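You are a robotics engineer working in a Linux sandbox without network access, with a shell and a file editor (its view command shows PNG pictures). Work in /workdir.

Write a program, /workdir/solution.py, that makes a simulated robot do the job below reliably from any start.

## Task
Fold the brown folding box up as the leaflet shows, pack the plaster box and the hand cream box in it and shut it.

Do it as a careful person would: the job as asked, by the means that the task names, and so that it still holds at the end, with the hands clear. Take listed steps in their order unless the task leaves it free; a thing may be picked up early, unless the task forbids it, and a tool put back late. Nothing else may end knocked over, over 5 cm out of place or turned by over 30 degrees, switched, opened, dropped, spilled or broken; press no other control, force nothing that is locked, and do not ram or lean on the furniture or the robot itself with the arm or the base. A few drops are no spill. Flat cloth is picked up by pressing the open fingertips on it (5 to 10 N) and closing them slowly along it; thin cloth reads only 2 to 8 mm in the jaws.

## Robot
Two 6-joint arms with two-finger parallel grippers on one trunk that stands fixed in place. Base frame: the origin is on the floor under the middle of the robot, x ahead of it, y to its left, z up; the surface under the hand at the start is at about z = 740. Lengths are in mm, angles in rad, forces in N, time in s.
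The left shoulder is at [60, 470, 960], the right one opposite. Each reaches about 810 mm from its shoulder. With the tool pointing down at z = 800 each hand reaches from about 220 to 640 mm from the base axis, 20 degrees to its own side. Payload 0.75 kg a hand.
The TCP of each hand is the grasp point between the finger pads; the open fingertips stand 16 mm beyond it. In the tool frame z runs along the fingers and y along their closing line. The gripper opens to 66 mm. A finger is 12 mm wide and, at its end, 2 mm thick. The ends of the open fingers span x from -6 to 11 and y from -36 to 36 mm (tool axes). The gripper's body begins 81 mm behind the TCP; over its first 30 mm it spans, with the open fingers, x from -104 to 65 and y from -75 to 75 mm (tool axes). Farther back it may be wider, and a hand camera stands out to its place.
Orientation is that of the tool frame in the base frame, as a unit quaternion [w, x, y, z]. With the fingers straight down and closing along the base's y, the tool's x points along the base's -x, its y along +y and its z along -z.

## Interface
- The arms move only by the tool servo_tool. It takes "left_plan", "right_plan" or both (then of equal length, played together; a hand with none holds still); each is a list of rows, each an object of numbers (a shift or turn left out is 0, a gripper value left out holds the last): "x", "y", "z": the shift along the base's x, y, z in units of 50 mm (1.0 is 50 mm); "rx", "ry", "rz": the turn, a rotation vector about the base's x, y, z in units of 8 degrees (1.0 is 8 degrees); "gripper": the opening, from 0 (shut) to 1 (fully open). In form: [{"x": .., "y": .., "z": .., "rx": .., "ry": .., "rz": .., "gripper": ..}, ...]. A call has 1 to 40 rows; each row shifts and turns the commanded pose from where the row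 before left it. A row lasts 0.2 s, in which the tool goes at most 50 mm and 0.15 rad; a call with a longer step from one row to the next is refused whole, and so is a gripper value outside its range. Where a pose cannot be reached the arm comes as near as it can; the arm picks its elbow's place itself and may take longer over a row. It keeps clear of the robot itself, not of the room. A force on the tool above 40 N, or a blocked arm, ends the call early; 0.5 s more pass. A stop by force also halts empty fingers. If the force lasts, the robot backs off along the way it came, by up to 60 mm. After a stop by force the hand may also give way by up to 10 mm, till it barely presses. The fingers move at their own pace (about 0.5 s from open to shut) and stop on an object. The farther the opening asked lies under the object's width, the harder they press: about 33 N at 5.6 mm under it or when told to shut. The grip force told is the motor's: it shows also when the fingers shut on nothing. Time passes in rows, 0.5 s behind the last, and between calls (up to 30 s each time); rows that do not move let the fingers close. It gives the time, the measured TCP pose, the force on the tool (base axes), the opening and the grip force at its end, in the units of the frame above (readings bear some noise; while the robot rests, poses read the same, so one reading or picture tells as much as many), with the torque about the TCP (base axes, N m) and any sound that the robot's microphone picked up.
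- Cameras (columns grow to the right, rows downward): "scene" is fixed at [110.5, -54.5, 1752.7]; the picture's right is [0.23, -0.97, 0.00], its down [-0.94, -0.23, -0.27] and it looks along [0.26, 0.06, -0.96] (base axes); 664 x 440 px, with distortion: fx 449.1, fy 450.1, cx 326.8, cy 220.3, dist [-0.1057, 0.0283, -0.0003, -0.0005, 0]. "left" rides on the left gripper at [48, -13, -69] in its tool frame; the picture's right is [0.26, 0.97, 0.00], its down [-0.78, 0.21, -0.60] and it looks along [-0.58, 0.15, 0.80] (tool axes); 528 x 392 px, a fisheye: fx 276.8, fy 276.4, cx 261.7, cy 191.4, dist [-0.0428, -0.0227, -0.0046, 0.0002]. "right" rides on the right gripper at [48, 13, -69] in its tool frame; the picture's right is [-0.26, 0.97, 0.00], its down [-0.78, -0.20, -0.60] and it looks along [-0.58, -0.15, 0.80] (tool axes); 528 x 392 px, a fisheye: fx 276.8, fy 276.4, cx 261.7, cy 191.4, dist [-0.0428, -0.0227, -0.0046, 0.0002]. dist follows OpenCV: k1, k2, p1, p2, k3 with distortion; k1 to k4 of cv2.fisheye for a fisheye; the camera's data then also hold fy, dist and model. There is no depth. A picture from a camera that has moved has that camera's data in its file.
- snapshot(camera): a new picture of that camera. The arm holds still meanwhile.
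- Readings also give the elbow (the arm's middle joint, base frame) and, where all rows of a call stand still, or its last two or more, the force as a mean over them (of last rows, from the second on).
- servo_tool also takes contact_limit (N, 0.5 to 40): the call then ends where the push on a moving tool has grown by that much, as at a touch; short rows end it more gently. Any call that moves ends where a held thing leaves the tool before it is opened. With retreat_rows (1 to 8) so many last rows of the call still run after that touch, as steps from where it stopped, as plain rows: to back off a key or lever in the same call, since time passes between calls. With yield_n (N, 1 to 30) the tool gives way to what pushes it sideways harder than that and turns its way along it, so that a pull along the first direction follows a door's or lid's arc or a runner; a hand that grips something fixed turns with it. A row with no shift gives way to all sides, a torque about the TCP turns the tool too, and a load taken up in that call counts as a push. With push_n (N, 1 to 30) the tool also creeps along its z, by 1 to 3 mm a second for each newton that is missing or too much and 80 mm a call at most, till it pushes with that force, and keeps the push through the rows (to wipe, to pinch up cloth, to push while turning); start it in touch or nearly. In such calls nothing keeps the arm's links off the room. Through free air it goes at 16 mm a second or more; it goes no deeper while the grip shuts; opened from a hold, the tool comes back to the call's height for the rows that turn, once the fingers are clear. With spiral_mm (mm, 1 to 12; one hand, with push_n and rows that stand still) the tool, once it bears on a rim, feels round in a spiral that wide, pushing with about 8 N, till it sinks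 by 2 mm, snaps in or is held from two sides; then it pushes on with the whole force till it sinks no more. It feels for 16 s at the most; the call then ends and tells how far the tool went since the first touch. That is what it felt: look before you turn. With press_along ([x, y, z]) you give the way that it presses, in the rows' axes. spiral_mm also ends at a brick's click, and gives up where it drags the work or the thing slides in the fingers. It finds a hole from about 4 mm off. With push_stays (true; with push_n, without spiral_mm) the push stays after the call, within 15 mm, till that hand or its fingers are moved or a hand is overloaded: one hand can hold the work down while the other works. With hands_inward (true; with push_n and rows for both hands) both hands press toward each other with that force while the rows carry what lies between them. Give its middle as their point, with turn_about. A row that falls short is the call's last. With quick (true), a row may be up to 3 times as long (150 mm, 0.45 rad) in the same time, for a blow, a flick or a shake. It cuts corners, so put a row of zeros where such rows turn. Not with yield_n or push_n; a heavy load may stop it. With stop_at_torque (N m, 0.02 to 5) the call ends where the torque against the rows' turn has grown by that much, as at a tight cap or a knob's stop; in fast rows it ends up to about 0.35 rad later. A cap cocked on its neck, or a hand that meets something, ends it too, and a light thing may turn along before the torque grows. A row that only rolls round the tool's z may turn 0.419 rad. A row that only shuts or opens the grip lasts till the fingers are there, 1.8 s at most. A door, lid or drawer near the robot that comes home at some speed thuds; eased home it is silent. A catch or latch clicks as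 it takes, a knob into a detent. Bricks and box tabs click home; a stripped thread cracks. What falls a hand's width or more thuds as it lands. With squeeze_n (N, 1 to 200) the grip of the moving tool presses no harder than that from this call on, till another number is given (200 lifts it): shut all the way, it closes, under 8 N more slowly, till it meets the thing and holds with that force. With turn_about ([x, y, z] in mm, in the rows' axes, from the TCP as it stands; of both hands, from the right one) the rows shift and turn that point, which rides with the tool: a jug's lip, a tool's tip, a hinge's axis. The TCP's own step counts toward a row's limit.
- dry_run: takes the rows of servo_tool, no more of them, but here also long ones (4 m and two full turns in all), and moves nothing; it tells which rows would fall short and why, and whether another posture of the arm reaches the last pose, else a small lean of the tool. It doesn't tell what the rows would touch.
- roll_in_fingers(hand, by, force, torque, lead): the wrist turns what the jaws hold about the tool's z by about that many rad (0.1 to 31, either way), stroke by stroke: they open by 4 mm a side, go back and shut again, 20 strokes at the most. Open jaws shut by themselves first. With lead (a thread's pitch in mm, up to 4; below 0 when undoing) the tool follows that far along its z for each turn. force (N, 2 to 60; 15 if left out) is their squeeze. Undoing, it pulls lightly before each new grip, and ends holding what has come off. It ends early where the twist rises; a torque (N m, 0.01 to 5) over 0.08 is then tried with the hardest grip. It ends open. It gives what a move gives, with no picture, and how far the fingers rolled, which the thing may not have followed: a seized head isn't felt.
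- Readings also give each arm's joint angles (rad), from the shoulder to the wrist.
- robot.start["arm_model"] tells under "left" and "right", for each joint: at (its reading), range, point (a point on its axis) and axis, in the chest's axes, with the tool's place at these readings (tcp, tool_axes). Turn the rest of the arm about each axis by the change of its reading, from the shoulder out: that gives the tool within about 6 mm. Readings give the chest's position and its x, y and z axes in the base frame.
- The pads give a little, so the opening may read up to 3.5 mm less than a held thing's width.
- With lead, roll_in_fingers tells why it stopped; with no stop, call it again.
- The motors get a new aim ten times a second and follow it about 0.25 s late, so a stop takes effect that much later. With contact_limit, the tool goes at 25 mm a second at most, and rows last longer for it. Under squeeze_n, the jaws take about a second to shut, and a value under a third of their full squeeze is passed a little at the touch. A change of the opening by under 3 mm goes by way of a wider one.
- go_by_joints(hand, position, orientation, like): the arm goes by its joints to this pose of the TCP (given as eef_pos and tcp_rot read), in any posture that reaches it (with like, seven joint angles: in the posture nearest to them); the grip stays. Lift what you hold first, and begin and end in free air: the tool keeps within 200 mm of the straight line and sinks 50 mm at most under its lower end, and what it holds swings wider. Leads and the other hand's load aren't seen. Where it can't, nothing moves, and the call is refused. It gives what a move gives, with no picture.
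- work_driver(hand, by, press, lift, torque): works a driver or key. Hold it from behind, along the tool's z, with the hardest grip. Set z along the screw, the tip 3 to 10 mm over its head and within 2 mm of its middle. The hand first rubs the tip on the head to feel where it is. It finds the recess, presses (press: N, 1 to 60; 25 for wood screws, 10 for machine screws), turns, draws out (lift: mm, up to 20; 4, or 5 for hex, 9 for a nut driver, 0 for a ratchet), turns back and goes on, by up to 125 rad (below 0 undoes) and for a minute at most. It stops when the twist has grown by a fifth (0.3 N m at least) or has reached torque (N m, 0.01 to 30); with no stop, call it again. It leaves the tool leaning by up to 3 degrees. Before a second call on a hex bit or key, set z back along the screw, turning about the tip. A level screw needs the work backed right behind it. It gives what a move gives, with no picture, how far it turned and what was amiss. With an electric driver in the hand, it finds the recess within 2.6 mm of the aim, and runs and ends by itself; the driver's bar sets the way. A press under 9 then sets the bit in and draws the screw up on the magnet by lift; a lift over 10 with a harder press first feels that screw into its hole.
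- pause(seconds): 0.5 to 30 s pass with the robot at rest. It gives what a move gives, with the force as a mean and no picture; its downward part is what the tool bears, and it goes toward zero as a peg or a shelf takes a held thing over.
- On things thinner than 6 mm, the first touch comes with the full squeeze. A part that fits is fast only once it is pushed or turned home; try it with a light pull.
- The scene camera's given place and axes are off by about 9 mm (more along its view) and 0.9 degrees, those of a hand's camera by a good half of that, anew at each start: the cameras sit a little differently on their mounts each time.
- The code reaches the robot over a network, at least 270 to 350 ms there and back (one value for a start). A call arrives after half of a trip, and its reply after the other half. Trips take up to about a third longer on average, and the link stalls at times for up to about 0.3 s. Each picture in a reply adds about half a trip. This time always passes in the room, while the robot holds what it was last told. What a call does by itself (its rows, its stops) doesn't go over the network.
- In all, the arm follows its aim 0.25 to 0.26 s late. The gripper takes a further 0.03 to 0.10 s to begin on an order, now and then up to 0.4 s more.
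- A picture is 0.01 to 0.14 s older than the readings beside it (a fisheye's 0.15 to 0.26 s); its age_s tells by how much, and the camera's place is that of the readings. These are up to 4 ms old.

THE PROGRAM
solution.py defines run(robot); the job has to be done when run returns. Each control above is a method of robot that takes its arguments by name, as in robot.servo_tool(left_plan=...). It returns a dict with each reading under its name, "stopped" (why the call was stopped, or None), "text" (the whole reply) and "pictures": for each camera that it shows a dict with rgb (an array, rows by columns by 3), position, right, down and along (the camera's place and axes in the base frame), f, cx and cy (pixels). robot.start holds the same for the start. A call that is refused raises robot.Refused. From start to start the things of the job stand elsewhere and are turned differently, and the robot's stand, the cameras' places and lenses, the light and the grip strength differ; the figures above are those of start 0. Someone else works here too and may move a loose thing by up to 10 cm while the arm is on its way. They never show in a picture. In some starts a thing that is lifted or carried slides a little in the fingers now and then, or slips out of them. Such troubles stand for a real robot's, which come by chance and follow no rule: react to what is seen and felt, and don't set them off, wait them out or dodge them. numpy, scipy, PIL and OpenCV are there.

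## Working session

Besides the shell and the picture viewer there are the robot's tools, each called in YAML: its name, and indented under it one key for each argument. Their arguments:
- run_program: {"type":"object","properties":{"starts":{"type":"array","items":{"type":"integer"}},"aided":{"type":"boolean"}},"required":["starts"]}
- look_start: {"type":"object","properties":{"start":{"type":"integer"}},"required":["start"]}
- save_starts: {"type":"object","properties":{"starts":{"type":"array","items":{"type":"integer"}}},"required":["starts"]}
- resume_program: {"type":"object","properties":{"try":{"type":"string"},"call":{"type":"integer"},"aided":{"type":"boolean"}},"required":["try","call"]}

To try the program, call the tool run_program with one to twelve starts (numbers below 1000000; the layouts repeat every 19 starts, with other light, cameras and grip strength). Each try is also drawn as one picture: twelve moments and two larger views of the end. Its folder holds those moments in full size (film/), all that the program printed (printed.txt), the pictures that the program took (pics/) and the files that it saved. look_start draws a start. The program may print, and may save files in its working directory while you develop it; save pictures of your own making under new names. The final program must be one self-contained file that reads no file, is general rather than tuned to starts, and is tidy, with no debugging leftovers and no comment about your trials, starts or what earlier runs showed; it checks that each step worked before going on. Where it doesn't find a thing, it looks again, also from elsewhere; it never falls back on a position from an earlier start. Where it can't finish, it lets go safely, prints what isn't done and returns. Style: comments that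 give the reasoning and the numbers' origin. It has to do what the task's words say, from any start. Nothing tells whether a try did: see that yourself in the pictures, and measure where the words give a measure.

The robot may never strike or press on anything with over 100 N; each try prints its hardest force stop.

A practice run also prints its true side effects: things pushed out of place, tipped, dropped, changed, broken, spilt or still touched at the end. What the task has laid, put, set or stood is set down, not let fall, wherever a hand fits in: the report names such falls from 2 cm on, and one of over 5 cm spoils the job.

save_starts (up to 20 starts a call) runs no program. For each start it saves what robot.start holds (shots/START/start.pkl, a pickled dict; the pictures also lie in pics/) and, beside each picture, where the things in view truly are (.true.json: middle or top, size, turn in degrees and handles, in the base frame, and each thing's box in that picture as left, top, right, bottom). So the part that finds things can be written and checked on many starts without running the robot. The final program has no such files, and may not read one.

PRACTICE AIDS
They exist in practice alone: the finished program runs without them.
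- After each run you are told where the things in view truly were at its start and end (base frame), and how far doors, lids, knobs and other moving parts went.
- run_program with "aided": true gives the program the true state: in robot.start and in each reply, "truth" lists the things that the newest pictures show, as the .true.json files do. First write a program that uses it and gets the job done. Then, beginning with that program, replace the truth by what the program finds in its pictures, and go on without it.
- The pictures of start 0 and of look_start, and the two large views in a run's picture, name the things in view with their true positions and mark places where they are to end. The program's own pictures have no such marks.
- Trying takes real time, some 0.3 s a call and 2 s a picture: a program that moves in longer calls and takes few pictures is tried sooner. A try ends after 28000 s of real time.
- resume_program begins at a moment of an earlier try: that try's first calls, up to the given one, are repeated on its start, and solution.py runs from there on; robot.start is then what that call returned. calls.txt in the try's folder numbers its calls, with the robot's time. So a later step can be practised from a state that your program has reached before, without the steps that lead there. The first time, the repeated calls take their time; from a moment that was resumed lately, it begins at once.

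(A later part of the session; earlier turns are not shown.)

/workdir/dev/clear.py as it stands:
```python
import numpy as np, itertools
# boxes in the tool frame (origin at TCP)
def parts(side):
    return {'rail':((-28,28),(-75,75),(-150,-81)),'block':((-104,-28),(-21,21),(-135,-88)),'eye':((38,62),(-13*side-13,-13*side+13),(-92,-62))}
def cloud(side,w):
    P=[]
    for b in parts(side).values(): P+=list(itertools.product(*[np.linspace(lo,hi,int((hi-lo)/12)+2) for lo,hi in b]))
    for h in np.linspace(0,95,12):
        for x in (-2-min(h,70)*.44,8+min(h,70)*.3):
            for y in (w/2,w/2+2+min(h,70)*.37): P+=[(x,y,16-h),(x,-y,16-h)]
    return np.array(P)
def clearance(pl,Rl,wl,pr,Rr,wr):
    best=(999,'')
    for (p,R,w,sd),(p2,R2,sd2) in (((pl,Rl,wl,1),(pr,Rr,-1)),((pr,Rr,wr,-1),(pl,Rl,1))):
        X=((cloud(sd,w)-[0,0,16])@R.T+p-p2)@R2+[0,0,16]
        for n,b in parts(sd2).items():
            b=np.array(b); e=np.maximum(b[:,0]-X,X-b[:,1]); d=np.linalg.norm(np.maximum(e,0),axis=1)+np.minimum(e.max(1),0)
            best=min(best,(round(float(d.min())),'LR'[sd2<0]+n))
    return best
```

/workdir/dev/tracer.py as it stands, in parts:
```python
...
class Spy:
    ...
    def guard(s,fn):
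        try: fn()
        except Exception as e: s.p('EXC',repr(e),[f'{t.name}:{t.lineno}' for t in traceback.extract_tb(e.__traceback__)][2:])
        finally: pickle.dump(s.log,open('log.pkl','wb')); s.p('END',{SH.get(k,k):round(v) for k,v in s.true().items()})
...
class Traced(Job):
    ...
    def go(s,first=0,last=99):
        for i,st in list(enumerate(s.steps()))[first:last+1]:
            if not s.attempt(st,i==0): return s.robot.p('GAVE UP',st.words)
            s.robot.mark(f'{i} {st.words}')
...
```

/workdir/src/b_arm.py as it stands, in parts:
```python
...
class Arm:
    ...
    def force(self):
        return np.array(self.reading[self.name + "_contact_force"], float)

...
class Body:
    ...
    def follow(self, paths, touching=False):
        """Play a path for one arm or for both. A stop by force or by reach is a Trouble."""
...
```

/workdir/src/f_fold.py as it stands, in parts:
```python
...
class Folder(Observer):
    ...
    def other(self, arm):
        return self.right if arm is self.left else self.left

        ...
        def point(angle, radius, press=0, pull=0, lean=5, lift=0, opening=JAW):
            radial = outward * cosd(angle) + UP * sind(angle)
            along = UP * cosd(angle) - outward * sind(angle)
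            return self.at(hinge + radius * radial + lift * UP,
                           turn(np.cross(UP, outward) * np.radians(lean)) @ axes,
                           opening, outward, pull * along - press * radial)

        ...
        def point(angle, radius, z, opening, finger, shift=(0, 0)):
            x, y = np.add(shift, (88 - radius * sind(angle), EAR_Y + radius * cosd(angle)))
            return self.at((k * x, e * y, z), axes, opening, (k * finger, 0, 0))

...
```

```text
start 427: the program ran to its end; ended at 978 s after 393 calls; force stops 0; side effects: none; picture: runs/105_start427/film.png
truly, at the start (base frame, mm): brown folding box middle [422.0, 66.0, 741.0], turned 4.0 degrees; plaster box middle [495.0, -320.0, 751.0], turned -171.0 degrees; brown folding box inside top [422.0, 68.0, 743.0], turned 4.0 degrees; hand cream box middle [576.0, -210.0, 753.0], turned 147.0 degrees; brown folding box left side middle [309.0, 59.0, 741.0], turned to -0.0 degrees (shut 90.0, open 0.0); brown folding box left back ear middle [302.0, 161.0, 741.0], turned to 0.0 degrees (shut 90.0, open 0.0); brown folding box back wall middle [415.0, 169.0, 741.0], turned to -0.0 degrees (shut 90.0, open 0.0); brown folding box inner wall middle [432.0, -96.0, 741.0], turned to -0.0 degrees (shut 90.0, open 0.0); brown folding box left front ear middle [316.0, -44.0, 741.0], turned to -0.0 degrees (shut 90.0, open 0.0); brown folding box left lid wing middle [306.0, 264.0, 741.0], turned to 0.0 degrees (shut 90.0, open 0.0); brown folding box wall top middle [430.0, -67.0, 741.0], turned to -0.0 degrees (shut 90.0, open 0.0); brown folding box front wall middle [428.0, -37.0, 741.0], turned to -0.0 degrees (shut 90.0, open 0.0); brown folding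 box lid middle [409.0, 267.0, 741.0], turned to 0.0 degrees (shut 90.0, open 0.0); brown folding box right side middle [535.0, 73.0, 741.0], turned to -0.0 degrees (shut 90.0, open 0.0); brown folding box right back ear middle [528.0, 176.0, 741.0], turned to 0.0 degrees (shut 90.0, open 0.0); brown folding box right front ear middle [541.0, -29.0, 741.0], turned to -0.0 degrees (shut 90.0, open 0.0)
truly, at the end (base frame, mm): brown folding box middle [384.0, 66.0, 741.0], turned 4.0 degrees; brown folding box inside top [384.0, 68.0, 743.0], turned 4.0 degrees; yellow-taped parcel middle [388.0, -435.0, 761.0], turned -93.0 degrees; orange-taped parcel middle [388.0, -528.0, 766.0], turned -87.0 degrees; purple-taped parcel middle [388.0, -621.0, 763.0], turned -91.0 degrees; green face cloth middle [508.0, 533.0, 758.0], its own corners [[429.0, 536.0, 745.0], [511.0, 465.0, 743.0], [656.0, 580.0, 743.0], [406.0, 582.0, 743.0]], 39% lying open; red-taped parcel middle [388.0, -714.0, 765.0], turned -88.0 degrees; brown folding box back wall middle [379.0, 143.0, 768.0], turned to 87.8 degrees (shut 90.0, open 0.0); route basket middle [565.0, -620.0, 787.0], turned -90.0 degrees; brown folding box lid middle [384.0, 73.0, 791.0], turned to 94.8 degrees (shut 90.0, open 0.0); brown folding box left lid wing middle [303.0, 65.0, 771.0], turned to 92.7 degrees (shut 90.0, open 0.0); green-taped parcel middle [388.0, -807.0, 768.0], turned -89.0 degrees; brown folding box left side middle [298.0, 60.0, 768.0], turned to 90.1 degrees (shut 90.0, open 0.0)
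truly, parts that move: brown folding box left side turns from 90 (shut) to 0 (open) degrees: -0 at the start, -0 to 160.5 on the way, 90.1 at the end; brown folding box left back ear turns from 90 (shut) to 0 (open) degrees: 0 at the start, -71.1 to 150.5 on the way, 89.5 at the end; brown folding box back wall turns from 90 (shut) to 0 (open) degrees: -0 at the start, -1.5 to 90.5 on the way, 87.8 at the end; brown folding box inner wall turns from 90 (shut) to 0 (open) degrees: -0 at the start, -1.1 to 108.1 on the way, 84.4 at the end; brown folding box left front ear turns from 90 (shut) to 0 (open) degrees: -0 at the start, -77 to 150.2 on the way, 89.6 at the end; brown folding box left lid wing turns from 90 (shut) to 0 (open) degrees: 0 at the start, 0 to 156.3 on the way, 92.7 at the end; brown folding box wall top turns from 90 (shut) to 0 (open) degrees: -0 at the start, -0 to 97.3 on the way, 94.8 at the end; brown folding box front wall turns from 90 (shut) to 0 (open) degrees: -0 at the start, -0 to 90.6 on the way, 89.5 at the end
The box is folded, packed and shut.

start 428: the program ran to its end; ended at 1078 s after 456 calls; force stops 0; side effects: none; picture: runs/105_start428/film.png
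truly, at the start (base frame, mm): brown folding box middle [427.0, 254.0, 741.0], turned -21.0 degrees; plaster box middle [455.0, -29.0, 751.0], turned 104.0 degrees; brown folding box inside top [427.0, 255.0, 743.0], turned -21.0 degrees; hand cream box middle [352.0, -82.0, 753.0], turned 105.0 degrees; brown folding box left side middle [321.0, 294.0, 741.0], turned to -0.0 degrees (shut 90.0, open 0.0); brown folding box left front ear middle [284.0, 198.0, 741.0], turned to -0.0 degrees (shut 90.0, open 0.0); brown folding box front wall middle [390.0, 157.0, 741.0], turned to -0.0 degrees (shut 90.0, open 0.0); brown folding box wall top middle [379.0, 129.0, 741.0], turned to -0.0 degrees (shut 90.0, open 0.0); yellow-taped parcel middle [338.0, -235.0, 761.0], turned -93.0 degrees; brown folding box inner wall middle [369.0, 102.0, 741.0], turned to -0.0 degrees (shut 90.0, open 0.0); brown folding box left back ear middle [357.0, 390.0, 741.0], turned to 0.0 degrees (shut 90.0, open 0.0); brown folding box back wall middle [463.0, 350.0, 741.0], turned to -0.0 degrees (shut 90.0, open 0.0); brown folding box right side middle [532.0, 213.0, 741.0], turned to -0.0 degrees (shut 90.0, open 0.0); brown folding box right front ear middle [496.0, 118.0, 741.0], turned to -0.0 degrees (shut 90.0, open 0.0); orange-taped parcel middle [338.0, -328.0, 766.0], turned -87.0 degrees; brown folding box right back ear middle [569.0, 309.0, 741.0], turned to 0.0 degrees (shut 90.0, open 0.0)
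truly, at the end (base frame, mm): brown folding box middle [391.0, 75.0, 741.0], turned 2.0 degrees; brown folding box inside top [391.0, 77.0, 743.0], turned 2.0 degrees; purple-taped parcel middle [338.0, -421.0, 763.0], turned -91.0 degrees; red-taped parcel middle [338.0, -514.0, 765.0], turned -88.0 degrees; orange-taped parcel middle [338.0, -328.0, 766.0], turned -87.0 degrees; green-taped parcel middle [338.0, -607.0, 768.0], turned -89.0 degrees; yellow-taped parcel middle [338.0, -235.0, 761.0], turned -93.0 degrees; route basket middle [517.0, -426.0, 787.0], turned -90.0 degrees; brown folding box back wall middle [388.0, 153.0, 768.0], turned to 87.7 degrees (shut 90.0, open 0.0); green face cloth middle [458.0, 733.0, 758.0], its own corners [[379.0, 736.0, 745.0], [461.0, 665.0, 743.0], [606.0, 780.0, 743.0], [356.0, 782.0, 743.0]], 39% lying open; brown folding box lid middle [391.0, 82.0, 793.0], turned to 93.8 degrees (shut 90.0, open 0.0); brown folding box left lid wing middle [310.0, 76.0, 772.0], turned to 92.6 degrees (shut 90.0, open 0.0); brown folding box left side middle [305.0, 71.0, 768.0], turned to 90.1 degrees (shut 90.0, open 0.0)
truly, parts that move: brown folding box left side turns from 90 (shut) to 0 (open) degrees: -0 at the start, -0 to 160.4 on the way, 90.1 at the end; brown folding box left front ear turns from 90 (shut) to 0 (open) degrees: -0 at the start, -76.7 to 149 on the way, 89.6 at the end; brown folding box front wall turns from 90 (shut) to 0 (open) degrees: -0 at the start, -0 to 90.5 on the way, 89.5 at the end; brown folding box wall top turns from 90 (shut) to 0 (open) degrees: -0 at the start, -0.8 to 97.5 on the way, 83.5 at the end; brown folding box inner wall turns from 90 (shut) to 0 (open) degrees: -0 at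 the start, -3.1 to 108.6 on the way, 95.6 at the end; brown folding box left back ear turns from 90 (shut) to 0 (open) degrees: 0 at the start, -69.6 to 147.7 on the way, 89.5 at the end; brown folding box back wall turns from 90 (shut) to 0 (open) degrees: -0 at the start, -1.7 to 90.5 on the way, 87.7 at the end; brown folding box right side turns from 90 (shut) to 0 (open) degrees: -0 at the start, -0 to 160 on the way, 90.1 at the end
The box is folded, packed and shut.

start 429: the program ran to its end; ended at 994 s after 427 calls; force stops 0; side effects: none; picture: runs/105_start429/film.png
truly, at the start (base frame, mm): brown folding box middle [403.0, 169.0, 741.0], turned 10.0 degrees; plaster box middle [488.0, -129.0, 751.0], turned 141.0 degrees; brown folding box inside top [403.0, 171.0, 743.0], turned 10.0 degrees; hand cream box middle [372.0, -137.0, 753.0], turned -65.0 degrees; brown folding box inner wall middle [431.0, 9.0, 741.0], turned to -0.0 degrees (shut 90.0, open 0.0); brown folding box left front ear middle [309.0, 49.0, 741.0], turned to -0.0 degrees (shut 90.0, open 0.0); brown folding box wall top middle [426.0, 38.0, 741.0], turned to -0.0 degrees (shut 90.0, open 0.0); brown folding box front wall middle [421.0, 68.0, 741.0], turned to -0.0 degrees (shut 90.0, open 0.0); yellow-taped parcel middle [338.0, -335.0, 761.0], turned -93.0 degrees; brown folding box back wall middle [385.0, 271.0, 741.0], turned to -0.0 degrees (shut 90.0, open 0.0); brown folding box left side middle [292.0, 150.0, 741.0], turned to -0.0 degrees (shut 90.0, open 0.0); brown folding box left back ear middle [274.0, 251.0, 741.0], turned to 0.0 degrees (shut 90.0, open 0.0); brown folding box right side middle [514.0, 189.0, 741.0], turned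 to -0.0 degrees (shut 90.0, open 0.0); brown folding box right back ear middle [497.0, 290.0, 741.0], turned to 0.0 degrees (shut 90.0, open 0.0); brown folding box lid middle [368.0, 368.0, 741.0], turned to 0.0 degrees (shut 90.0, open 0.0); brown folding box left lid wing middle [267.0, 353.0, 741.0], turned to 0.0 degrees (shut 90.0, open 0.0)
truly, at the end (base frame, mm): brown folding box middle [382.0, 71.0, 741.0], turned 3.0 degrees; brown folding box inside top [382.0, 73.0, 743.0], turned 3.0 degrees; orange-taped parcel middle [338.0, -428.0, 766.0], turned -87.0 degrees; purple-taped parcel middle [338.0, -521.0, 763.0], turned -91.0 degrees; yellow-taped parcel middle [338.0, -335.0, 761.0], turned -93.0 degrees; red-taped parcel middle [338.0, -614.0, 765.0], turned -88.0 degrees; route basket middle [515.0, -520.0, 787.0], turned -90.0 degrees; green face cloth middle [458.0, 633.0, 758.0], its own corners [[379.0, 635.0, 745.0], [461.0, 565.0, 743.0], [606.0, 680.0, 743.0], [356.0, 682.0, 743.0]], 39% lying open; green-taped parcel middle [338.0, -707.0, 768.0], turned -89.0 degrees; brown folding box back wall middle [378.0, 149.0, 768.0], turned to 87.7 degrees (shut 90.0, open 0.0); brown folding box lid middle [381.0, 78.0, 792.0], turned to 93.9 degrees (shut 90.0, open 0.0); brown folding box left lid wing middle [300.0, 72.0, 772.0], turned to 92.2 degrees (shut 90.0, open 0.0); brown folding box left side middle [295.0, 67.0, 768.0], turned to 90.1 degrees (shut 90.0, open 0.0)
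truly, parts that move: brown folding box inner wall turns from 90 (shut) to 0 (open) degrees: -0 at the start, -2.6 to 108.4 on the way, 84.8 at the end; brown folding box left front ear turns from 90 (shut) to 0 (open) degrees: -0 at the start, -77.4 to 149.4 on the way, 89.6 at the end; brown folding box wall top turns from 90 (shut) to 0 (open) degrees: -0 at the start, -0.1 to 97.5 on the way, 94.4 at the end; brown folding box front wall turns from 90 (shut) to 0 (open) degrees: -0 at the start, -0 to 90.6 on the way, 89.5 at the end; brown folding box back wall turns from 90 (shut) to 0 (open) degrees: -0 at the start, -1.4 to 90.5 on the way, 87.7 at the end; brown folding box left side turns from 90 (shut) to 0 (open) degrees: -0 at the start, -0 to 160.6 on the way, 90.1 at the end; brown folding box left back ear turns from 90 (shut) to 0 (open) degrees: 0 at the start, -71.7 to 151.7 on the way, 89.5 at the end; brown folding box right side turns from 90 (shut) to 0 (open) degrees: -0 at the start, -0 to 160.9 on the way, 90.2 at the end
The box is folded, packed and shut.

start 430: the program ran to its end; ended at 998 s after 410 calls; force stops 0; side effects: none; picture: runs/105_start430/film.png
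truly, at the start (base frame, mm): brown folding box middle [425.0, 147.0, 741.0], turned 23.0 degrees; plaster box middle [501.0, -161.0, 751.0], turned 13.0 degrees; brown folding box inside top [424.0, 148.0, 743.0], turned 23.0 degrees; hand cream box middle [357.0, -140.0, 753.0], turned 13.0 degrees; brown folding box left front ear middle [362.0, 8.0, 741.0], turned to -0.0 degrees (shut 90.0, open 0.0); brown folding box left side middle [321.0, 102.0, 741.0], turned to -0.0 degrees (shut 90.0, open 0.0); brown folding box left back ear middle [281.0, 196.0, 741.0], turned to 0.0 degrees (shut 90.0, open 0.0); brown folding box inner wall middle [489.0, -3.0, 741.0], turned to -0.0 degrees (shut 90.0, open 0.0); yellow-taped parcel middle [338.0, -335.0, 761.0], turned -93.0 degrees; brown folding box back wall middle [384.0, 242.0, 741.0], turned to -0.0 degrees (shut 90.0, open 0.0); brown folding box wall top middle [478.0, 24.0, 741.0], turned to -0.0 degrees (shut 90.0, open 0.0); brown folding box front wall middle [466.0, 52.0, 741.0], turned to -0.0 degrees (shut 90.0, open 0.0); brown folding box left lid wing middle [250.0, 294.0, 741.0], turned to 0.0 degrees (shut 90.0, open 0.0); brown folding box lid middle [346.0, 332.0, 741.0], turned to 0.0 degrees (shut 90.0, open 0.0); brown folding box right side middle [529.0, 191.0, 741.0], turned to -0.0 degrees (shut 90.0, open 0.0); brown folding box right back ear middle [488.0, 286.0, 741.0], turned to 0.0 degrees (shut 90.0, open 0.0)
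truly, at the end (base frame, mm): brown folding box middle [392.0, 67.0, 741.0], turned 6.0 degrees; brown folding box inside top [392.0, 68.0, 743.0], turned 6.0 degrees; orange-taped parcel middle [338.0, -428.0, 766.0], turned -87.0 degrees; purple-taped parcel middle [338.0, -521.0, 763.0], turned -91.0 degrees; yellow-taped parcel middle [338.0, -335.0, 761.0], turned -93.0 degrees; red-taped parcel middle [338.0, -614.0, 765.0], turned -88.0 degrees; route basket middle [515.0, -520.0, 787.0], turned -90.0 degrees; green face cloth middle [458.0, 633.0, 758.0], its own corners [[379.0, 635.0, 745.0], [461.0, 565.0, 743.0], [606.0, 680.0, 743.0], [356.0, 682.0, 743.0]], 39% lying open; green-taped parcel middle [338.0, -707.0, 768.0], turned -89.0 degrees; brown folding box back wall middle [384.0, 144.0, 768.0], turned to 87.7 degrees (shut 90.0, open 0.0); brown folding box lid middle [391.0, 74.0, 792.0], turned to 93.9 degrees (shut 90.0, open 0.0); brown folding box left lid wing middle [311.0, 62.0, 772.0], turned to 92.8 degrees (shut 90.0, open 0.0)
truly, parts that move: brown folding box left front ear turns from 90 (shut) to 0 (open) degrees: -0 at the start, -76.9 to 150 on the way, 89.6 at the end; brown folding box left side turns from 90 (shut) to 0 (open) degrees: -0 at the start, -0 to 160.5 on the way, 90.1 at the end; brown folding box left back ear turns from 90 (shut) to 0 (open) degrees: 0 at the start, -69.7 to 149.9 on the way, 89.5 at the end; brown folding box inner wall turns from 90 (shut) to 0 (open) degrees: -0 at the start, -3.2 to 108.9 on the way, 96.9 at the end; brown folding box back wall turns from 90 (shut) to 0 (open) degrees: -0 at the start, -1.7 to 90.5 on the way, 87.7 at the end; brown folding box wall top turns from 90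 (shut) to 0 (open) degrees: -0 at the start, -0.1 to 97.4 on the way, 82.2 at the end; brown folding box front wall turns from 90 (shut) to 0 (open) degrees: -0 at the start, -0 to 90.5 on the way, 89.5 at the end; brown folding box left lid wing turns from 90 (shut) to 0 (open) degrees: 0 at the start, 0 to 156.4 on the way, 92.8 at the end
The box is folded, packed and shut.

start 431: the program ran to its end; ended at 1061 s after 433 calls; force stops 0; side effects: none; picture: runs/105_start431/film.png
truly, at the start (base frame, mm): brown folding box middle [463.0, 143.0, 741.0], turned 22.0 degrees; plaster box middle [507.0, -172.0, 751.0], turned -128.0 degrees; brown folding box inside top [462.0, 145.0, 743.0], turned 22.0 degrees; hand cream box middle [383.0, -90.0, 753.0], turned 152.0 degrees; green-taped parcel middle [338.0, -707.0, 768.0], turned -89.0 degrees; red-taped parcel middle [338.0, -614.0, 765.0], turned -88.0 degrees; purple-taped parcel middle [338.0, -521.0, 763.0], turned -91.0 degrees; brown folding box left back ear middle [320.0, 196.0, 741.0], turned to 0.0 degrees (shut 90.0, open 0.0); route basket middle [515.0, -520.0, 787.0], turned -90.0 degrees; brown folding box left side middle [358.0, 101.0, 741.0], turned to -0.0 degrees (shut 90.0, open 0.0); brown folding box back wall middle [425.0, 239.0, 741.0], turned to -0.0 degrees (shut 90.0, open 0.0); brown folding box left lid wing middle [292.0, 295.0, 741.0], turned to 0.0 degrees (shut 90.0, open 0.0); brown folding box left front ear middle [396.0, 6.0, 741.0], turned to -0.0 degrees (shut 90.0, open 0.0); brown folding box lid middle [388.0, 330.0, 741.0], turned to 0.0 degrees (shut 90.0, open 0.0); brown folding box front wall middle [502.0, 47.0, 741.0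], turned to -0.0 degrees (shut 90.0, open 0.0); orange-taped parcel middle [338.0, -428.0, 766.0], turned -87.0 degrees
truly, at the end (base frame, mm): brown folding box middle [390.0, 59.0, 741.0], turned -2.0 degrees; brown folding box inside top [390.0, 61.0, 743.0], turned -2.0 degrees; orange-taped parcel middle [338.0, -428.0, 766.0], turned -87.0 degrees; purple-taped parcel middle [338.0, -521.0, 763.0], turned -91.0 degrees; yellow-taped parcel middle [338.0, -335.0, 761.0], turned -93.0 degrees; red-taped parcel middle [338.0, -614.0, 765.0], turned -88.0 degrees; route basket middle [515.0, -520.0, 787.0], turned -90.0 degrees; green face cloth middle [458.0, 633.0, 758.0], its own corners [[379.0, 636.0, 745.0], [461.0, 565.0, 743.0], [606.0, 680.0, 743.0], [356.0, 682.0, 743.0]], 39% lying open; green-taped parcel middle [338.0, -707.0, 768.0], turned -89.0 degrees; brown folding box back wall middle [393.0, 136.0, 768.0], turned to 87.8 degrees (shut 90.0, open 0.0); brown folding box lid middle [390.0, 66.0, 792.0], turned to 94.4 degrees (shut 90.0, open 0.0); brown folding box left lid wing middle [307.0, 67.0, 771.0], turned to 88.2 degrees (shut 90.0, open 0.0)
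truly, parts that move: brown folding box left back ear turns from 90 (shut) to 0 (open) degrees: 0 at the start, -70.7 to 150.7 on the way, 89.5 at the end; brown folding box left side turns from 90 (shut) to 0 (open) degrees: -0 at the start, -0 to 160.5 on the way, 90.2 at the end; brown folding box back wall turns from 90 (shut) to 0 (open) degrees: -0 at the start, -1.8 to 90.5 on the way, 87.8 at the end; brown folding box left lid wing turns from 90 (shut) to 0 (open) degrees: 0 at the start, 0 to 147.9 on the way, 88.2 at the end; brown folding box left front ear turns from 90 (shut) to 0 (open) degrees: -0 at the start, -76.9 to 150.4 on the way, 89.6 at the end; brown folding box lid turns from 90 (shut) to 0 (open) degrees: 0 at the start, -0.6 to 94.4 on the way, 94.4 at the end; brown folding box front wall turns from 90 (shut) to 0 (open) degrees: -0 at the start, -0.1 to 90.5 on the way, 89.5 at the end; brown folding box lid flap turns from 90 (shut) to 0 (open) degrees: 0 at the start, -60.5 to 120.7 on the way, 85.3 at the end
The box is folded, packed and shut.

start 432: the program ran to its end; ended at 1007 s after 405 calls; force stops 0; side effects: none; picture: runs/105_start432/film.png
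truly, at the start (base frame, mm): brown folding box middle [420.0, 69.0, 741.0], turned -14.0 degrees; plaster box middle [548.0, -192.0, 751.0], turned 93.0 degrees; brown folding box inside top [421.0, 70.0, 743.0], turned -14.0 degrees; hand cream box middle [367.0, -225.0, 753.0], turned -145.0 degrees; yellow-taped parcel middle [388.0, -335.0, 761.0], turned -93.0 degrees; brown folding box inner wall middle [381.0, -89.0, 741.0], turned to -0.0 degrees (shut 90.0, open 0.0); brown folding box wall top middle [388.0, -61.0, 741.0], turned to -0.0 degrees (shut 90.0, open 0.0); orange-taped parcel middle [388.0, -428.0, 766.0], turned -87.0 degrees; brown folding box front wall middle [395.0, -32.0, 741.0], turned to -0.0 degrees (shut 90.0, open 0.0); brown folding box right front ear middle [505.0, -58.0, 741.0], turned to -0.0 degrees (shut 90.0, open 0.0); brown folding box left front ear middle [286.0, -3.0, 741.0], turned to -0.0 degrees (shut 90.0, open 0.0); brown folding box left side middle [310.0, 96.0, 741.0], turned to -0.0 degrees (shut 90.0, open 0.0); brown folding box left back ear middle [336.0, 196.0, 741.0], turned to 0.0 degrees (shut 90.0, open 0.0); purple-taped parcel middle [388.0, -521.0, 763.0], turned -91.0 degrees; brown folding box back wall middle [445.0, 169.0, 741.0], turned to -0.0 degrees (shut 90.0, open 0.0); brown folding box right side middle [530.0, 41.0, 741.0], turned to -0.0 degrees (shut 90.0, open 0.0)
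truly, at the end (base frame, mm): brown folding box middle [387.0, 71.0, 741.0], turned 4.0 degrees; brown folding box inside top [387.0, 72.0, 743.0], turned 4.0 degrees; orange-taped parcel middle [388.0, -428.0, 766.0], turned -87.0 degrees; purple-taped parcel middle [388.0, -521.0, 763.0], turned -91.0 degrees; yellow-taped parcel middle [388.0, -335.0, 761.0], turned -93.0 degrees; red-taped parcel middle [388.0, -614.0, 765.0], turned -88.0 degrees; green-taped parcel middle [388.0, -707.0, 768.0], turned -89.0 degrees; route basket middle [565.0, -520.0, 787.0], turned -90.0 degrees; green face cloth middle [508.0, 633.0, 758.0], its own corners [[429.0, 636.0, 745.0], [511.0, 565.0, 743.0], [656.0, 680.0, 743.0], [406.0, 682.0, 743.0]], 39% lying open; brown folding box back wall middle [381.0, 148.0, 768.0], turned to 87.7 degrees (shut 90.0, open 0.0); brown folding box lid middle [386.0, 78.0, 792.0], turned to 94.3 degrees (shut 90.0, open 0.0); brown folding box left lid wing middle [305.0, 69.0, 772.0], turned to 91.3 degrees (shut 90.0, open 0.0)
truly, parts that move: brown folding box inner wall turns from 90 (shut) to 0 (open) degrees: -0 at the start, -1.6 to 108.4 on the way, 84.4 at the end; brown folding box wall top turns from 90 (shut) to 0 (open) degrees: -0 at the start, -0.3 to 97.8 on the way, 94.8 at the end; brown folding box front wall turns from 90 (shut) to 0 (open) degrees: -0 at the start, -0 to 90.6 on the way, 89.5 at the end; brown folding box right front ear turns from 90 (shut) to 0 (open) degrees: -0 at the start, -77.4 to 149.2 on the way, 89.6 at the end; brown folding box left front ear turns from 90 (shut) to 0 (open) degrees: -0 at the start, -77.2 to 151.7 on the way, 89.6 at the end; brown folding box left side turns from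 90 (shut) to 0 (open) degrees: -0 at the start, -0 to 160.6 on the way, 90.2 at the end; brown folding box left back ear turns from 90 (shut) to 0 (open) degrees: 0 at the start, -70 to 151 on the way, 89.5 at the end; brown folding box back wall turns from 90 (shut) to 0 (open) degrees: -0 at the start, -1.6 to 90.5 on the way, 87.7 at the end
The box is folded, packed and shut.

start 433: the program ran to its end; ended at 1049 s after 412 calls; force stops 1, the hardest at 40 N; side effects: none; picture: runs/105_start433/film.png
truly, at the start (base frame, mm): brown folding box middle [434.0, 47.0, 741.0], turned -10.0 degrees; plaster box middle [287.0, -292.0, 751.0], turned 76.0 degrees; brown folding box inside top [434.0, 49.0, 743.0], turned -10.0 degrees; hand cream box middle [613.0, -180.0, 753.0], turned 54.0 degrees; brown folding box inner wall middle [406.0, -113.0, 741.0], turned to -0.0 degrees (shut 90.0, open 0.0); brown folding box wall top middle [411.0, -84.0, 741.0], turned to -0.0 degrees (shut 90.0, open 0.0); brown folding box front wall middle [416.0, -54.0, 741.0], turned to -0.0 degrees (shut 90.0, open 0.0); brown folding box left front ear middle [305.0, -34.0, 741.0], turned to -0.0 degrees (shut 90.0, open 0.0); brown folding box right front ear middle [528.0, -73.0, 741.0], turned to -0.0 degrees (shut 90.0, open 0.0); yellow-taped parcel middle [338.0, -435.0, 761.0], turned -93.0 degrees; brown folding box left side middle [323.0, 67.0, 741.0], turned to -0.0 degrees (shut 90.0, open 0.0); brown folding box left back ear middle [340.0, 168.0, 741.0], turned to 0.0 degrees (shut 90.0, open 0.0); brown folding box right side middle [545.0, 28.0, 741.0], turned to -0.0 degrees (shut 90.0, open 0.0); brown folding box back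 wall middle [452.0, 149.0, 741.0], turned to -0.0 degrees (shut 90.0, open 0.0); orange-taped parcel middle [338.0, -528.0, 766.0], turned -87.0 degrees; brown folding box left lid wing middle [368.0, 266.0, 741.0], turned to 0.0 degrees (shut 90.0, open 0.0)
truly, at the end (base frame, mm): brown folding box middle [389.0, 74.0, 741.0], turned 4.0 degrees; brown folding box inside top [389.0, 76.0, 743.0], turned 4.0 degrees; yellow-taped parcel middle [338.0, -435.0, 761.0], turned -93.0 degrees; orange-taped parcel middle [338.0, -528.0, 766.0], turned -87.0 degrees; purple-taped parcel middle [338.0, -621.0, 763.0], turned -91.0 degrees; green face cloth middle [458.0, 533.0, 758.0], its own corners [[379.0, 535.0, 745.0], [461.0, 465.0, 743.0], [606.0, 580.0, 743.0], [356.0, 582.0, 743.0]], 39% lying open; red-taped parcel middle [338.0, -714.0, 765.0], turned -88.0 degrees; route basket middle [515.0, -620.0, 787.0], turned -90.0 degrees; brown folding box back wall middle [383.0, 151.0, 768.0], turned to 87.8 degrees (shut 90.0, open 0.0); brown folding box lid middle [388.0, 81.0, 791.0], turned to 94.7 degrees (shut 90.0, open 0.0); brown folding box left lid wing middle [307.0, 73.0, 771.0], turned to 92.3 degrees (shut 90.0, open 0.0); green-taped parcel middle [338.0, -807.0, 768.0], turned -89.0 degrees; brown folding box left side middle [302.0, 68.0, 768.0], turned to 90.0 degrees (shut 90.0, open 0.0)
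truly, parts that move: brown folding box inner wall turns from 90 (shut) to 0 (open) degrees: -0 at the start, -2.9 to 109.3 on the way, 84.4 at the end; brown folding box wall top turns from 90 (shut) to 0 (open) degrees: -0 at the start, -0.6 to 97.6 on the way, 94.8 at the end; brown folding box front wall turns from 90 (shut) to 0 (open) degrees: -0 at the start, -0 to 90.5 on the way, 89.5 at the end; brown folding box left front ear turns from 90 (shut) to 0 (open) degrees: -0 at the start, -77.6 to 149.4 on the way, 89.6 at the end; brown folding box right front ear turns from 90 (shut) to 0 (open) degrees: -0 at the start, -75.5 to 150.8 on the way, 89.6 at the end; brown folding box left side turns from 90 (shut) to 0 (open) degrees: -0 at the start, -0 to 160.7 on the way, 90 at the end; brown folding box left back ear turns from 90 (shut) to 0 (open) degrees: 0 at the start, -71.7 to 149.5 on the way, 89.5 at the end; brown folding box right side turns from 90 (shut) to 0 (open) degrees: -0 at the start, -0 to 160 on the way, 89.9 at the end
Trying to raise the near side: stopped in row 4 (right hand): the force on the tool passed its limit at 40 N (the readings are from after the stop); the commanded pose is now the measured one.
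The box is folded, packed and shut.

start 434: the program ran to its end; ended at 1019 s after 399 calls; force stops 1, the hardest at 40 N; side effects: none; picture: runs/105_start434/film.png
truly, at the start (base frame, mm): brown folding box middle [362.0, 34.0, 741.0], turned 5.0 degrees; plaster box middle [445.0, -274.0, 751.0], turned 85.0 degrees; brown folding box inside top [362.0, 36.0, 743.0], turned 5.0 degrees; hand cream box middle [326.0, -396.0, 753.0], turned -168.0 degrees; brown folding box left side middle [249.0, 25.0, 741.0], turned to -0.0 degrees (shut 90.0, open 0.0); brown folding box left front ear middle [258.0, -77.0, 741.0], turned to -0.0 degrees (shut 90.0, open 0.0); brown folding box front wall middle [370.0, -69.0, 741.0], turned to -0.0 degrees (shut 90.0, open 0.0); brown folding box wall top middle [373.0, -99.0, 741.0], turned to -0.0 degrees (shut 90.0, open 0.0); brown folding box left back ear middle [241.0, 127.0, 741.0], turned to 0.0 degrees (shut 90.0, open 0.0); brown folding box back wall middle [354.0, 137.0, 741.0], turned to -0.0 degrees (shut 90.0, open 0.0); brown folding box inner wall middle [375.0, -128.0, 741.0], turned to -0.0 degrees (shut 90.0, open 0.0); brown folding box right side middle [475.0, 43.0, 741.0], turned to -0.0 degrees (shut 90.0, open 0.0); yellow-taped parcel middle [338.0, -485.0, 761.0], turned -93.0 degrees; brown folding box right front ear middle [483.0, -59.0, 741.0], turned to -0.0 degrees (shut 90.0, open 0.0); brown folding box right back ear middle [467.0, 145.0, 741.0], turned to 0.0 degrees (shut 90.0, open 0.0); brown folding box left lid wing middle [244.0, 230.0, 741.0], turned to 0.0 degrees (shut 90.0, open 0.0)
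truly, at the end (base frame, mm): brown folding box middle [391.0, 58.0, 741.0], turned 4.0 degrees; brown folding box inside top [391.0, 60.0, 743.0], turned 4.0 degrees; yellow-taped parcel middle [338.0, -485.0, 761.0], turned -93.0 degrees; orange-taped parcel middle [338.0, -578.0, 766.0], turned -87.0 degrees; green face cloth middle [458.0, 483.0, 758.0], its own corners [[379.0, 485.0, 745.0], [461.0, 415.0, 743.0], [606.0, 530.0, 743.0], [356.0, 532.0, 743.0]], 39% lying open; purple-taped parcel middle [338.0, -671.0, 763.0], turned -91.0 degrees; brown folding box back wall middle [386.0, 136.0, 768.0], turned to 87.7 degrees (shut 90.0, open 0.0); route basket middle [515.0, -670.0, 787.0], turned -90.0 degrees; red-taped parcel middle [338.0, -764.0, 765.0], turned -88.0 degrees; brown folding box lid middle [391.0, 65.0, 793.0], turned to 93.6 degrees (shut 90.0, open 0.0)
truly, parts that move: brown folding box left side turns from 90 (shut) to 0 (open) degrees: -0 at the start, -0 to 160.7 on the way, 90.2 at the end; brown folding box left front ear turns from 90 (shut) to 0 (open) degrees: -0 at the start, -77.5 to 147.4 on the way, 89.6 at the end; brown folding box front wall turns from 90 (shut) to 0 (open) degrees: -0 at the start, -0 to 90.5 on the way, 89.5 at the end; brown folding box wall top turns from 90 (shut) to 0 (open) degrees: -0 at the start, -0.3 to 97.6 on the way, 82.1 at the end; brown folding box left back ear turns from 90 (shut) to 0 (open) degrees: 0 at the start, -70.4 to 151.6 on the way, 89.5 at the end; brown folding box back wall turns from 90 (shut) to 0 (open) degrees: -0 at the start, -1.7 to 90.5 on the way, 87.7 at the end; brown folding box inner wall turns from 90 (shut) to 0 (open) degrees: -0 at the start, -3.4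 to 108.2 on the way, 97.1 at the end; brown folding box right side turns from 90 (shut) to 0 (open) degrees: -0 at the start, -0 to 159.9 on the way, 90.2 at the end
Trying to raise the near side: stopped in row 4 (right hand): the force on the tool passed its limit at 40 N (the readings are from after the stop); the commanded pose is now the measured one.
The box is folded, packed and shut.

start 435: the program ran to its end; ended at 936 s after 388 calls; force stops 0; side effects: none; picture: runs/105_start435/film.png
truly, at the start (base frame, mm): brown folding box middle [354.0, 75.0, 741.0], turned -8.0 degrees; plaster box middle [633.0, -130.0, 751.0], turned 8.0 degrees; brown folding box inside top [354.0, 77.0, 743.0], turned -8.0 degrees; hand cream box middle [405.0, -208.0, 753.0], turned 169.0 degrees; brown folding box back wall middle [368.0, 178.0, 741.0], turned to -0.0 degrees (shut 90.0, open 0.0); brown folding box left side middle [242.0, 91.0, 741.0], turned to -0.0 degrees (shut 90.0, open 0.0); brown folding box front wall middle [340.0, -27.0, 741.0], turned to -0.0 degrees (shut 90.0, open 0.0); brown folding box inner wall middle [332.0, -86.0, 741.0], turned to -0.0 degrees (shut 90.0, open 0.0); brown folding box right side middle [466.0, 60.0, 741.0], turned to -0.0 degrees (shut 90.0, open 0.0); brown folding box left back ear middle [256.0, 192.0, 741.0], turned to 0.0 degrees (shut 90.0, open 0.0); brown folding box wall top middle [336.0, -57.0, 741.0], turned to -0.0 degrees (shut 90.0, open 0.0); brown folding box left front ear middle [228.0, -11.0, 741.0], turned to -0.0 degrees (shut 90.0, open 0.0); brown folding box right back ear middle [480.0, 161.0, 741.0], turned to 0.0 degrees (shut 90.0, open 0.0); brown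 folding box right front ear middle [452.0, -42.0, 741.0], turned to -0.0 degrees (shut 90.0, open 0.0); brown folding box lid middle [382.0, 275.0, 741.0], turned to 0.0 degrees (shut 90.0, open 0.0); brown folding box left lid wing middle [281.0, 292.0, 741.0], turned to 0.0 degrees (shut 90.0, open 0.0)
truly, at the end (base frame, mm): brown folding box middle [394.0, 74.0, 741.0], turned 0.0 degrees; brown folding box inside top [394.0, 76.0, 743.0], turned 0.0 degrees; yellow-taped parcel middle [338.0, -435.0, 761.0], turned -93.0 degrees; orange-taped parcel middle [338.0, -528.0, 766.0], turned -87.0 degrees; purple-taped parcel middle [338.0, -621.0, 763.0], turned -91.0 degrees; green face cloth middle [458.0, 533.0, 758.0], its own corners [[379.0, 535.0, 745.0], [461.0, 465.0, 743.0], [606.0, 580.0, 743.0], [356.0, 582.0, 743.0]], 39% lying open; red-taped parcel middle [338.0, -714.0, 765.0], turned -88.0 degrees; route basket middle [515.0, -620.0, 787.0], turned -90.0 degrees; brown folding box back wall middle [393.0, 152.0, 768.0], turned to 87.7 degrees (shut 90.0, open 0.0); brown folding box lid middle [394.0, 81.0, 792.0], turned to 94.0 degrees (shut 90.0, open 0.0); brown folding box left lid wing middle [313.0, 78.0, 772.0], turned to 92.4 degrees (shut 90.0, open 0.0); brown folding box left side middle [307.0, 73.0, 768.0], turned to 89.9 degrees (shut 90.0, open 0.0); green-taped parcel middle [338.0, -807.0, 768.0], turned -89.0 degrees
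truly, parts that move: brown folding box back wall turns from 90 (shut) to 0 (open) degrees: -0 at the start, -1.7 to 90.5 on the way, 87.7 at the end; brown folding box left side turns from 90 (shut) to 0 (open) degrees: -0 at the start, -0 to 160.9 on the way, 89.9 at the end; brown folding box front wall turns from 90 (shut) to 0 (open) degrees: -0 at the start, -0 to 90.5 on the way, 89.5 at the end; brown folding box inner wall turns from 90 (shut) to 0 (open) degrees: -0 at the start, -2.9 to 108.7 on the way, 97 at the end; brown folding box right side turns from 90 (shut) to 0 (open) degrees: -0 at the start, -0 to 160.4 on the way, 90 at the end; brown folding box left back ear turns from 90 (shut) to 0 (open) degrees: 0 at the start, -71.5 to 150.1 on the way, 89.5 at the end; brown folding box wall top turns from 90 (shut) to 0 (open) degrees: -0 at the start, -0.3 to 97.9 on the way, 82.1 at the end; brown folding box left front ear turns from 90 (shut) to 0 (open) degrees: -0 at the start, -78.2 to 149.9 on the way, 89.6 at the end
The box is folded, packed and shut.
```

```bash
cd /workdir && python3 dev/packed.py 105; cat dev/packed.py; for s in 433 434; do sed -n 60,100p runs/105_start$s/calls.txt | tr '\n' ';' | cut -c1-1200; echo; done
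```

```text
"""packed.py RUN : for each try the packed open box (hand camera) and the end (scene camera) -> tmp/a.png"""
import glob,sys,cv2,json,numpy as np
T=[]
for d in sorted(glob.glob(f'/workdir/runs/{sys.argv[1]}*')):
    S=sorted(glob.glob(d+'/pics/*_scene.png'))
    col=[]
    for f in (S[-4],S[-1]):
        j=json.load(open(f[:-4]+'.json')); im=cv2.imread(f)
        v=(np.array([388,80,780])-j['position'])@np.array([j['right'],j['down'],j['along']]).T
        c=(j['cx']+j['f']*v[0]/v[2],j['cy']+j['f']*v[1]/v[2]); h=int(j['f']*160/v[2])
        col.append(cv2.resize(cv2.getRectSubPix(im,(2*h,2*h),c),(200,200),interpolation=cv2.INTER_CUBIC))
    t=np.vstack(col); cv2.putText(t,d.split('start')[1],(3,16),0,0.55,(0,255,255),2); T.append(t)
while len(T)%6 and len(T)>6: T.append(T[0]*0)
cv2.imwrite('/workdir/tmp/a.png',np.vstack([np.hstack(T[i:i+6]) for i in range(0,len(T),6)]))
60 151.8 s snapshot;61 154.3 s servo_tool;62 154.7 s snapshot;63 159.0 s servo_tool;64 159.4 s snapshot;65 161.8 s servo_tool;66 162.2 s snapshot;67 170.9 s servo_tool;68 174.8 s servo_tool;69 175.2 s snapshot;70 180.9 s servo_tool;71 181.3 s snapshot;72 183.7 s servo_tool;73 184.1 s snapshot;74 192.8 s servo_tool;75 193.2 s snapshot;76 197.5 s servo_tool;77 197.9 s snapshot;78 200.4 s servo_tool;79 200.8 s snapshot;80 205.1 s servo_tool;81 205.5 s snapshot;82 207.9 s servo_tool;83 208.3 s snapshot;84 217.4 s servo_tool;85 227.9 s servo_tool;86 230.9 s servo_tool;87 233.1 s servo_tool;88 233.5 s snapshot;89 234.0 s snapshot;90 242.3 s servo_tool;91 245.1 s servo_tool;92 246.7 s servo_tool;93 247.8 s servo_tool;94 250.6 s servo_tool;95 251.7 s servo_tool;96 254.4 s servo_tool;97 262.4 s servo_tool;98 262.8 s snapshot;99 263.3 s snapshot;100 263.9 s snapshot;

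60 157.2 s servo_tool;61 157.6 s snapshot;62 166.2 s servo_tool;63 166.6 s snapshot;64 170.9 s servo_tool;65 171.3 s snapshot;66 173.8 s servo_tool;67 174.2 s snapshot;68 178.5 s servo_tool;69 179.0 s snapshot;70 181.5 s servo_tool;71 181.9 s snapshot;72 191.0 s servo_tool;73 201.2 s servo_tool;74 204.2 s servo_tool;75 206.5 s servo_tool;76 206.9 s snapshot;77 207.4 s snapshot;78 216.1 s servo_tool;79 219.2 s servo_tool;80 220.7 s servo_tool;81 221.8 s servo_tool;82 224.6 s servo_tool;83 225.7 s servo_tool;84 228.4 s servo_tool;85 236.7 s servo_tool;86 237.2 s snapshot;87 237.8 s snapshot;88 238.4 s snapshot;89 242.5 s servo_tool;90 244.8 s servo_tool;91 245.2 s snapshot;92 245.8 s snapshot;93 254.4 s servo_tool;94 257.3 s servo_tool;95 261.1 s servo_tool;96 264.9 s pause;97 267.0 s servo_tool;98 267.4 s snapshot;99 267.9 s snapshot;100 270.8 s servo_tool;
```

View /workdir/tmp/a.png

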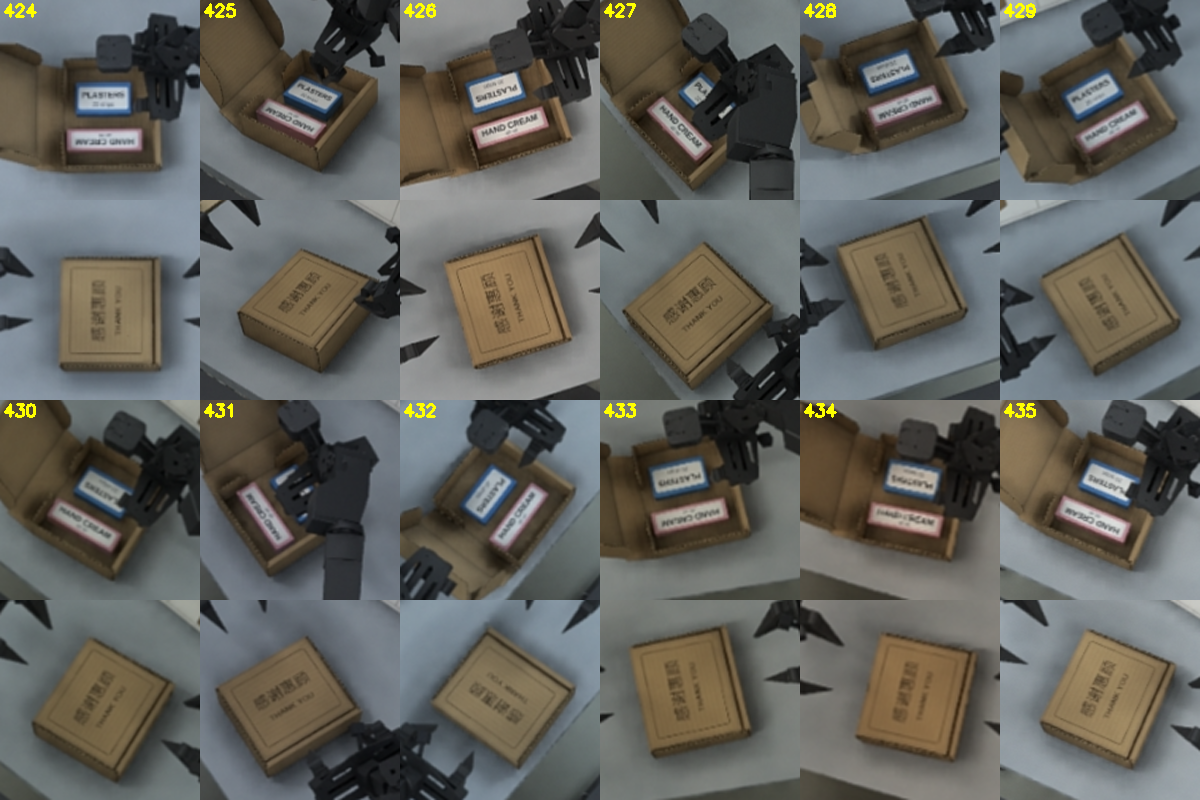

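```bash
cd /workdir && for d in runs/104_* runs/097_*; do echo "## $d"; grep -m5 "hold:\|pry:" $d/log.txt | tail -4 | cut -c1-170; done
```

```text
## runs/104_start105
157 hold:73 R(22,3,4) e(2,1,2) F(6,9,21) w66 
160 pry:101 L(-113,30,15) e(-1,-1,2) F(1,-1,1) w64 [R(4,8,21)] 
161 pry:102 L(-107,31,3) e(0,0,0) F(-17,3,0) w66 g5 R(21,3,3) e(1,0,2) F(15,8,22) w66 
162 pry:104 L(-88,31,43) e(5,0,4) F(-12,2,6) w66 g5 R(21,2,4) e(1,0,2) F(7,-2,23) w66 NS=49
## runs/104_start110
93 hold:73 R(21,3,5) e(1,1,3) F(5,11,19) w66 
96 pry:101 L(-115,32,13) e(-2,1,0) F(1,-1,2) w65 [R(5,7,20)] 
97 pry:102 L(-106,30,3) e(1,-1,0) F(-18,4,3) w66 g3 R(21,3,5) e(0,0,3) F(16,9,21) w65 
98 pry:104 L(-87,29,44) e(6,-2,6) F(-14,2,7) w66 g3 R(21,2,4) e(0,-1,3) F(7,1,19) w66 NS=49
## runs/104_start419
99 hold:73 R(21,3,3) e(1,1,1) F(6,9,19) w66 
102 pry:101 L(-112,30,15) e(0,-1,2) F(1,0,1) w66 [R(4,7,20)] 
103 pry:102 L(-107,30,4) e(-1,-1,0) F(-20,3,8) w66 R(20,2,3) e(0,0,1) F(12,4,20) w65 box(386,78,1,0)
104 pry:104 L(-75,36,41) e(18,5,2) F(0,0,-2) w66 R(20,1,3) e(0,-1,1) F(4,-3,17) w65 NS=11
## runs/104_start420
81 hold:73 R(21,3,4) e(1,1,3) F(3,4,22) w64 
84 pry:101 L(-114,30,12) e(-1,-1,-1) F(0,-1,1) w66 [R(2,3,21)] 
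85 pry:102 L(-106,32,3) e(1,1,0) F(-19,6,5) w66 R(20,2,4) e(1,0,3) F(10,3,23) w64 
86 pry:104 L(-92,32,39) e(1,1,0) F(-15,5,5) w66 R(20,2,4) e(0,0,3) F(7,0,19) w65 NS=42
## runs/104_start422
96 hold:73 R(22,3,3) e(2,1,2) F(3,4,20) w66 
99 pry:101 L(-114,29,13) e(-1,-2,-1) F(1,-1,1) w64 [R(2,5,18)] 
100 pry:102 L(-106,32,3) e(1,1,0) F(-19,3,1) w66 g6 R(21,2,3) e(1,0,2) F(16,9,20) w66 
101 pry:104 L(-89,32,43) e(4,1,4) F(-15,3,7) w66 g6 R(22,1,3) e(2,-1,2) F(5,-5,18) w66 NS=47
## runs/104_start423
96 hold:73 R(21,4,4) e(1,2,2) F(1,1,23) w64 
99 pry:101 L(-114,32,13) e(-1,1,0) F(0,-1,2) w66 [R(2,2,19)] 
100 pry:102 L(-107,30,4) e(0,-1,1) F(-19,3,7) w66 R(19,2,4) e(0,1,2) F(11,3,20) w64 
101 pry:104 L(-91,30,42) e(2,-1,3) F(-14,3,6) w66 R(21,2,4) e(1,0,2) F(8,0,20) w65 NS=44 box(393,77,1,0)
## runs/097_start100
96 hold:71 R(22,3,5) e(2,1,3) F(4,7,22) w64 
99 pry:99 L(-113,30,12) e(0,-1,-1) F(0,-1,2) w64 [R(4,5,21)] 
100 pry:100 L(-106,32,4) e(1,1,1) F(-18,5,8) w66 g5 R(21,3,4) e(1,1,3) F(10,4,22) w64 
101 pry:102 L(-85,31,43) e(8,0,4) F(-8,2,3) w65 g3 R(21,3,4) e(1,0,3) F(10,5,22) w65 NS=55
## runs/097_start102
81 hold:71 R(22,3,3) e(2,1,1) F(5,6,19) w66 
84 pry:99 L(-111,29,13) e(1,-2,0) F(1,-1,3) w66 [R(5,6,18)] 
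85 pry:100 L(-105,32,3) e(1,1,0) F(-17,4,1) w66 R(21,2,3) e(1,0,1) F(15,7,19) w65 
86 pry:102 L(-89,31,42) e(4,0,3) F(-12,2,4) w66 R(21,2,3) e(1,-1,1) F(5,-2,17) w65 NS=46
## runs/097_start103
108 hold:71 R(20,4,4) e(0,1,2) F(0,3,20) w66 
111 pry:99 L(-114,33,16) e(-1,2,2) F(1,0,1) w66 [R(2,7,18)] 
112 pry:100 L(-107,31,3) e(0,0,0) F(-20,4,6) w66 R(20,2,4) e(0,0,2) F(12,4,20) w65 
113 pry:102 L(-88,31,43) e(5,0,5) F(-15,2,6) w66 R(21,2,4) e(1,0,2) F(7,-2,21) w65 NS=47 box(392,76,-2,0)
## runs/097_start104
87 hold:71 R(21,4,6) e(1,2,5) F(5,6,21) w65 
90 pry:99 L(-114,31,14) e(-1,0,1) F(1,-1,2) w64 [R(1,4,20)] 
91 pry:100 L(-105,32,2) e(1,1,-1) F(-17,5,2) w66 g7 R(20,3,6) e(1,1,4) F(11,2,20) w64 
92 pry:102 L(-86,31,42) e(7,0,3) F(-9,0,3) w65 g4 R(21,3,6) e(2,1,4) F(7,-2,22) w65 NS=52
## runs/097_start408
81 hold:71 R(22,4,5) e(2,2,4) F(5,7,19) w64 
84 pry:99 L(-114,33,13) e(-1,2,0) F(0,0,0) w66 [R(2,5,18)] 
85 pry:100 L(-106,32,3) e(1,1,0) F(-17,4,2) w66 R(21,2,5) e(1,0,4) F(17,9,20) w64 
86 pry:102 L(-86,31,42) e(7,0,3) F(-8,0,3) w66 R(21,1,5) e(1,-1,4) F(2,-6,18) w64 NS=52
## runs/097_start410
111 hold:71 R(20,2,4) e(0,0,2) F(-2,-1,24) w66 
114 pry:99 L(-113,31,14) e(0,0,1) F(1,-1,1) w66 [R(-1,-1,22)] 
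115 pry:100 L(-106,31,5) e(0,0,1) F(-19,3,5) w66 R(20,2,4) e(0,0,2) F(14,4,24) w66 
116 pry:102 L(-92,31,41) e(1,0,2) F(-15,5,7) w66 R(21,2,4) e(1,0,2) F(6,-2,22) w66 NS=43
```

```bash
cd /workdir && cat tmp/sol_full.py; cat > solution.py <<'E'
import sys; sys.path.insert(0,'/workdir/dev')
from tracer import *
class T2(Traced):
    def braced(s,arm,*points,step=3):
        if abs(step-53/15)>0.01: return super().braced(arm,*points,step=step)
        holder, path = s.other(arm), arm.path(*points, step=step)
        brace = [holder.goal._replace(force=np.r_[-0.65 * point.force[:2], holder.goal.force[2]]) for point in path]
        for a,b in zip(path,brace): s.follow({arm:[a],holder:[b]},touching=True)
        raise SystemError('done')
def run(robot):
    spy=Spy(robot)
    spy.guard(lambda:T2(spy).go(0,1))
E
```

```text
import sys; sys.path.insert(0,'/workdir/dev')
from tracer import *
def run(robot):
    spy=Spy(robot); spy.guard(lambda:Traced(spy).go())
```

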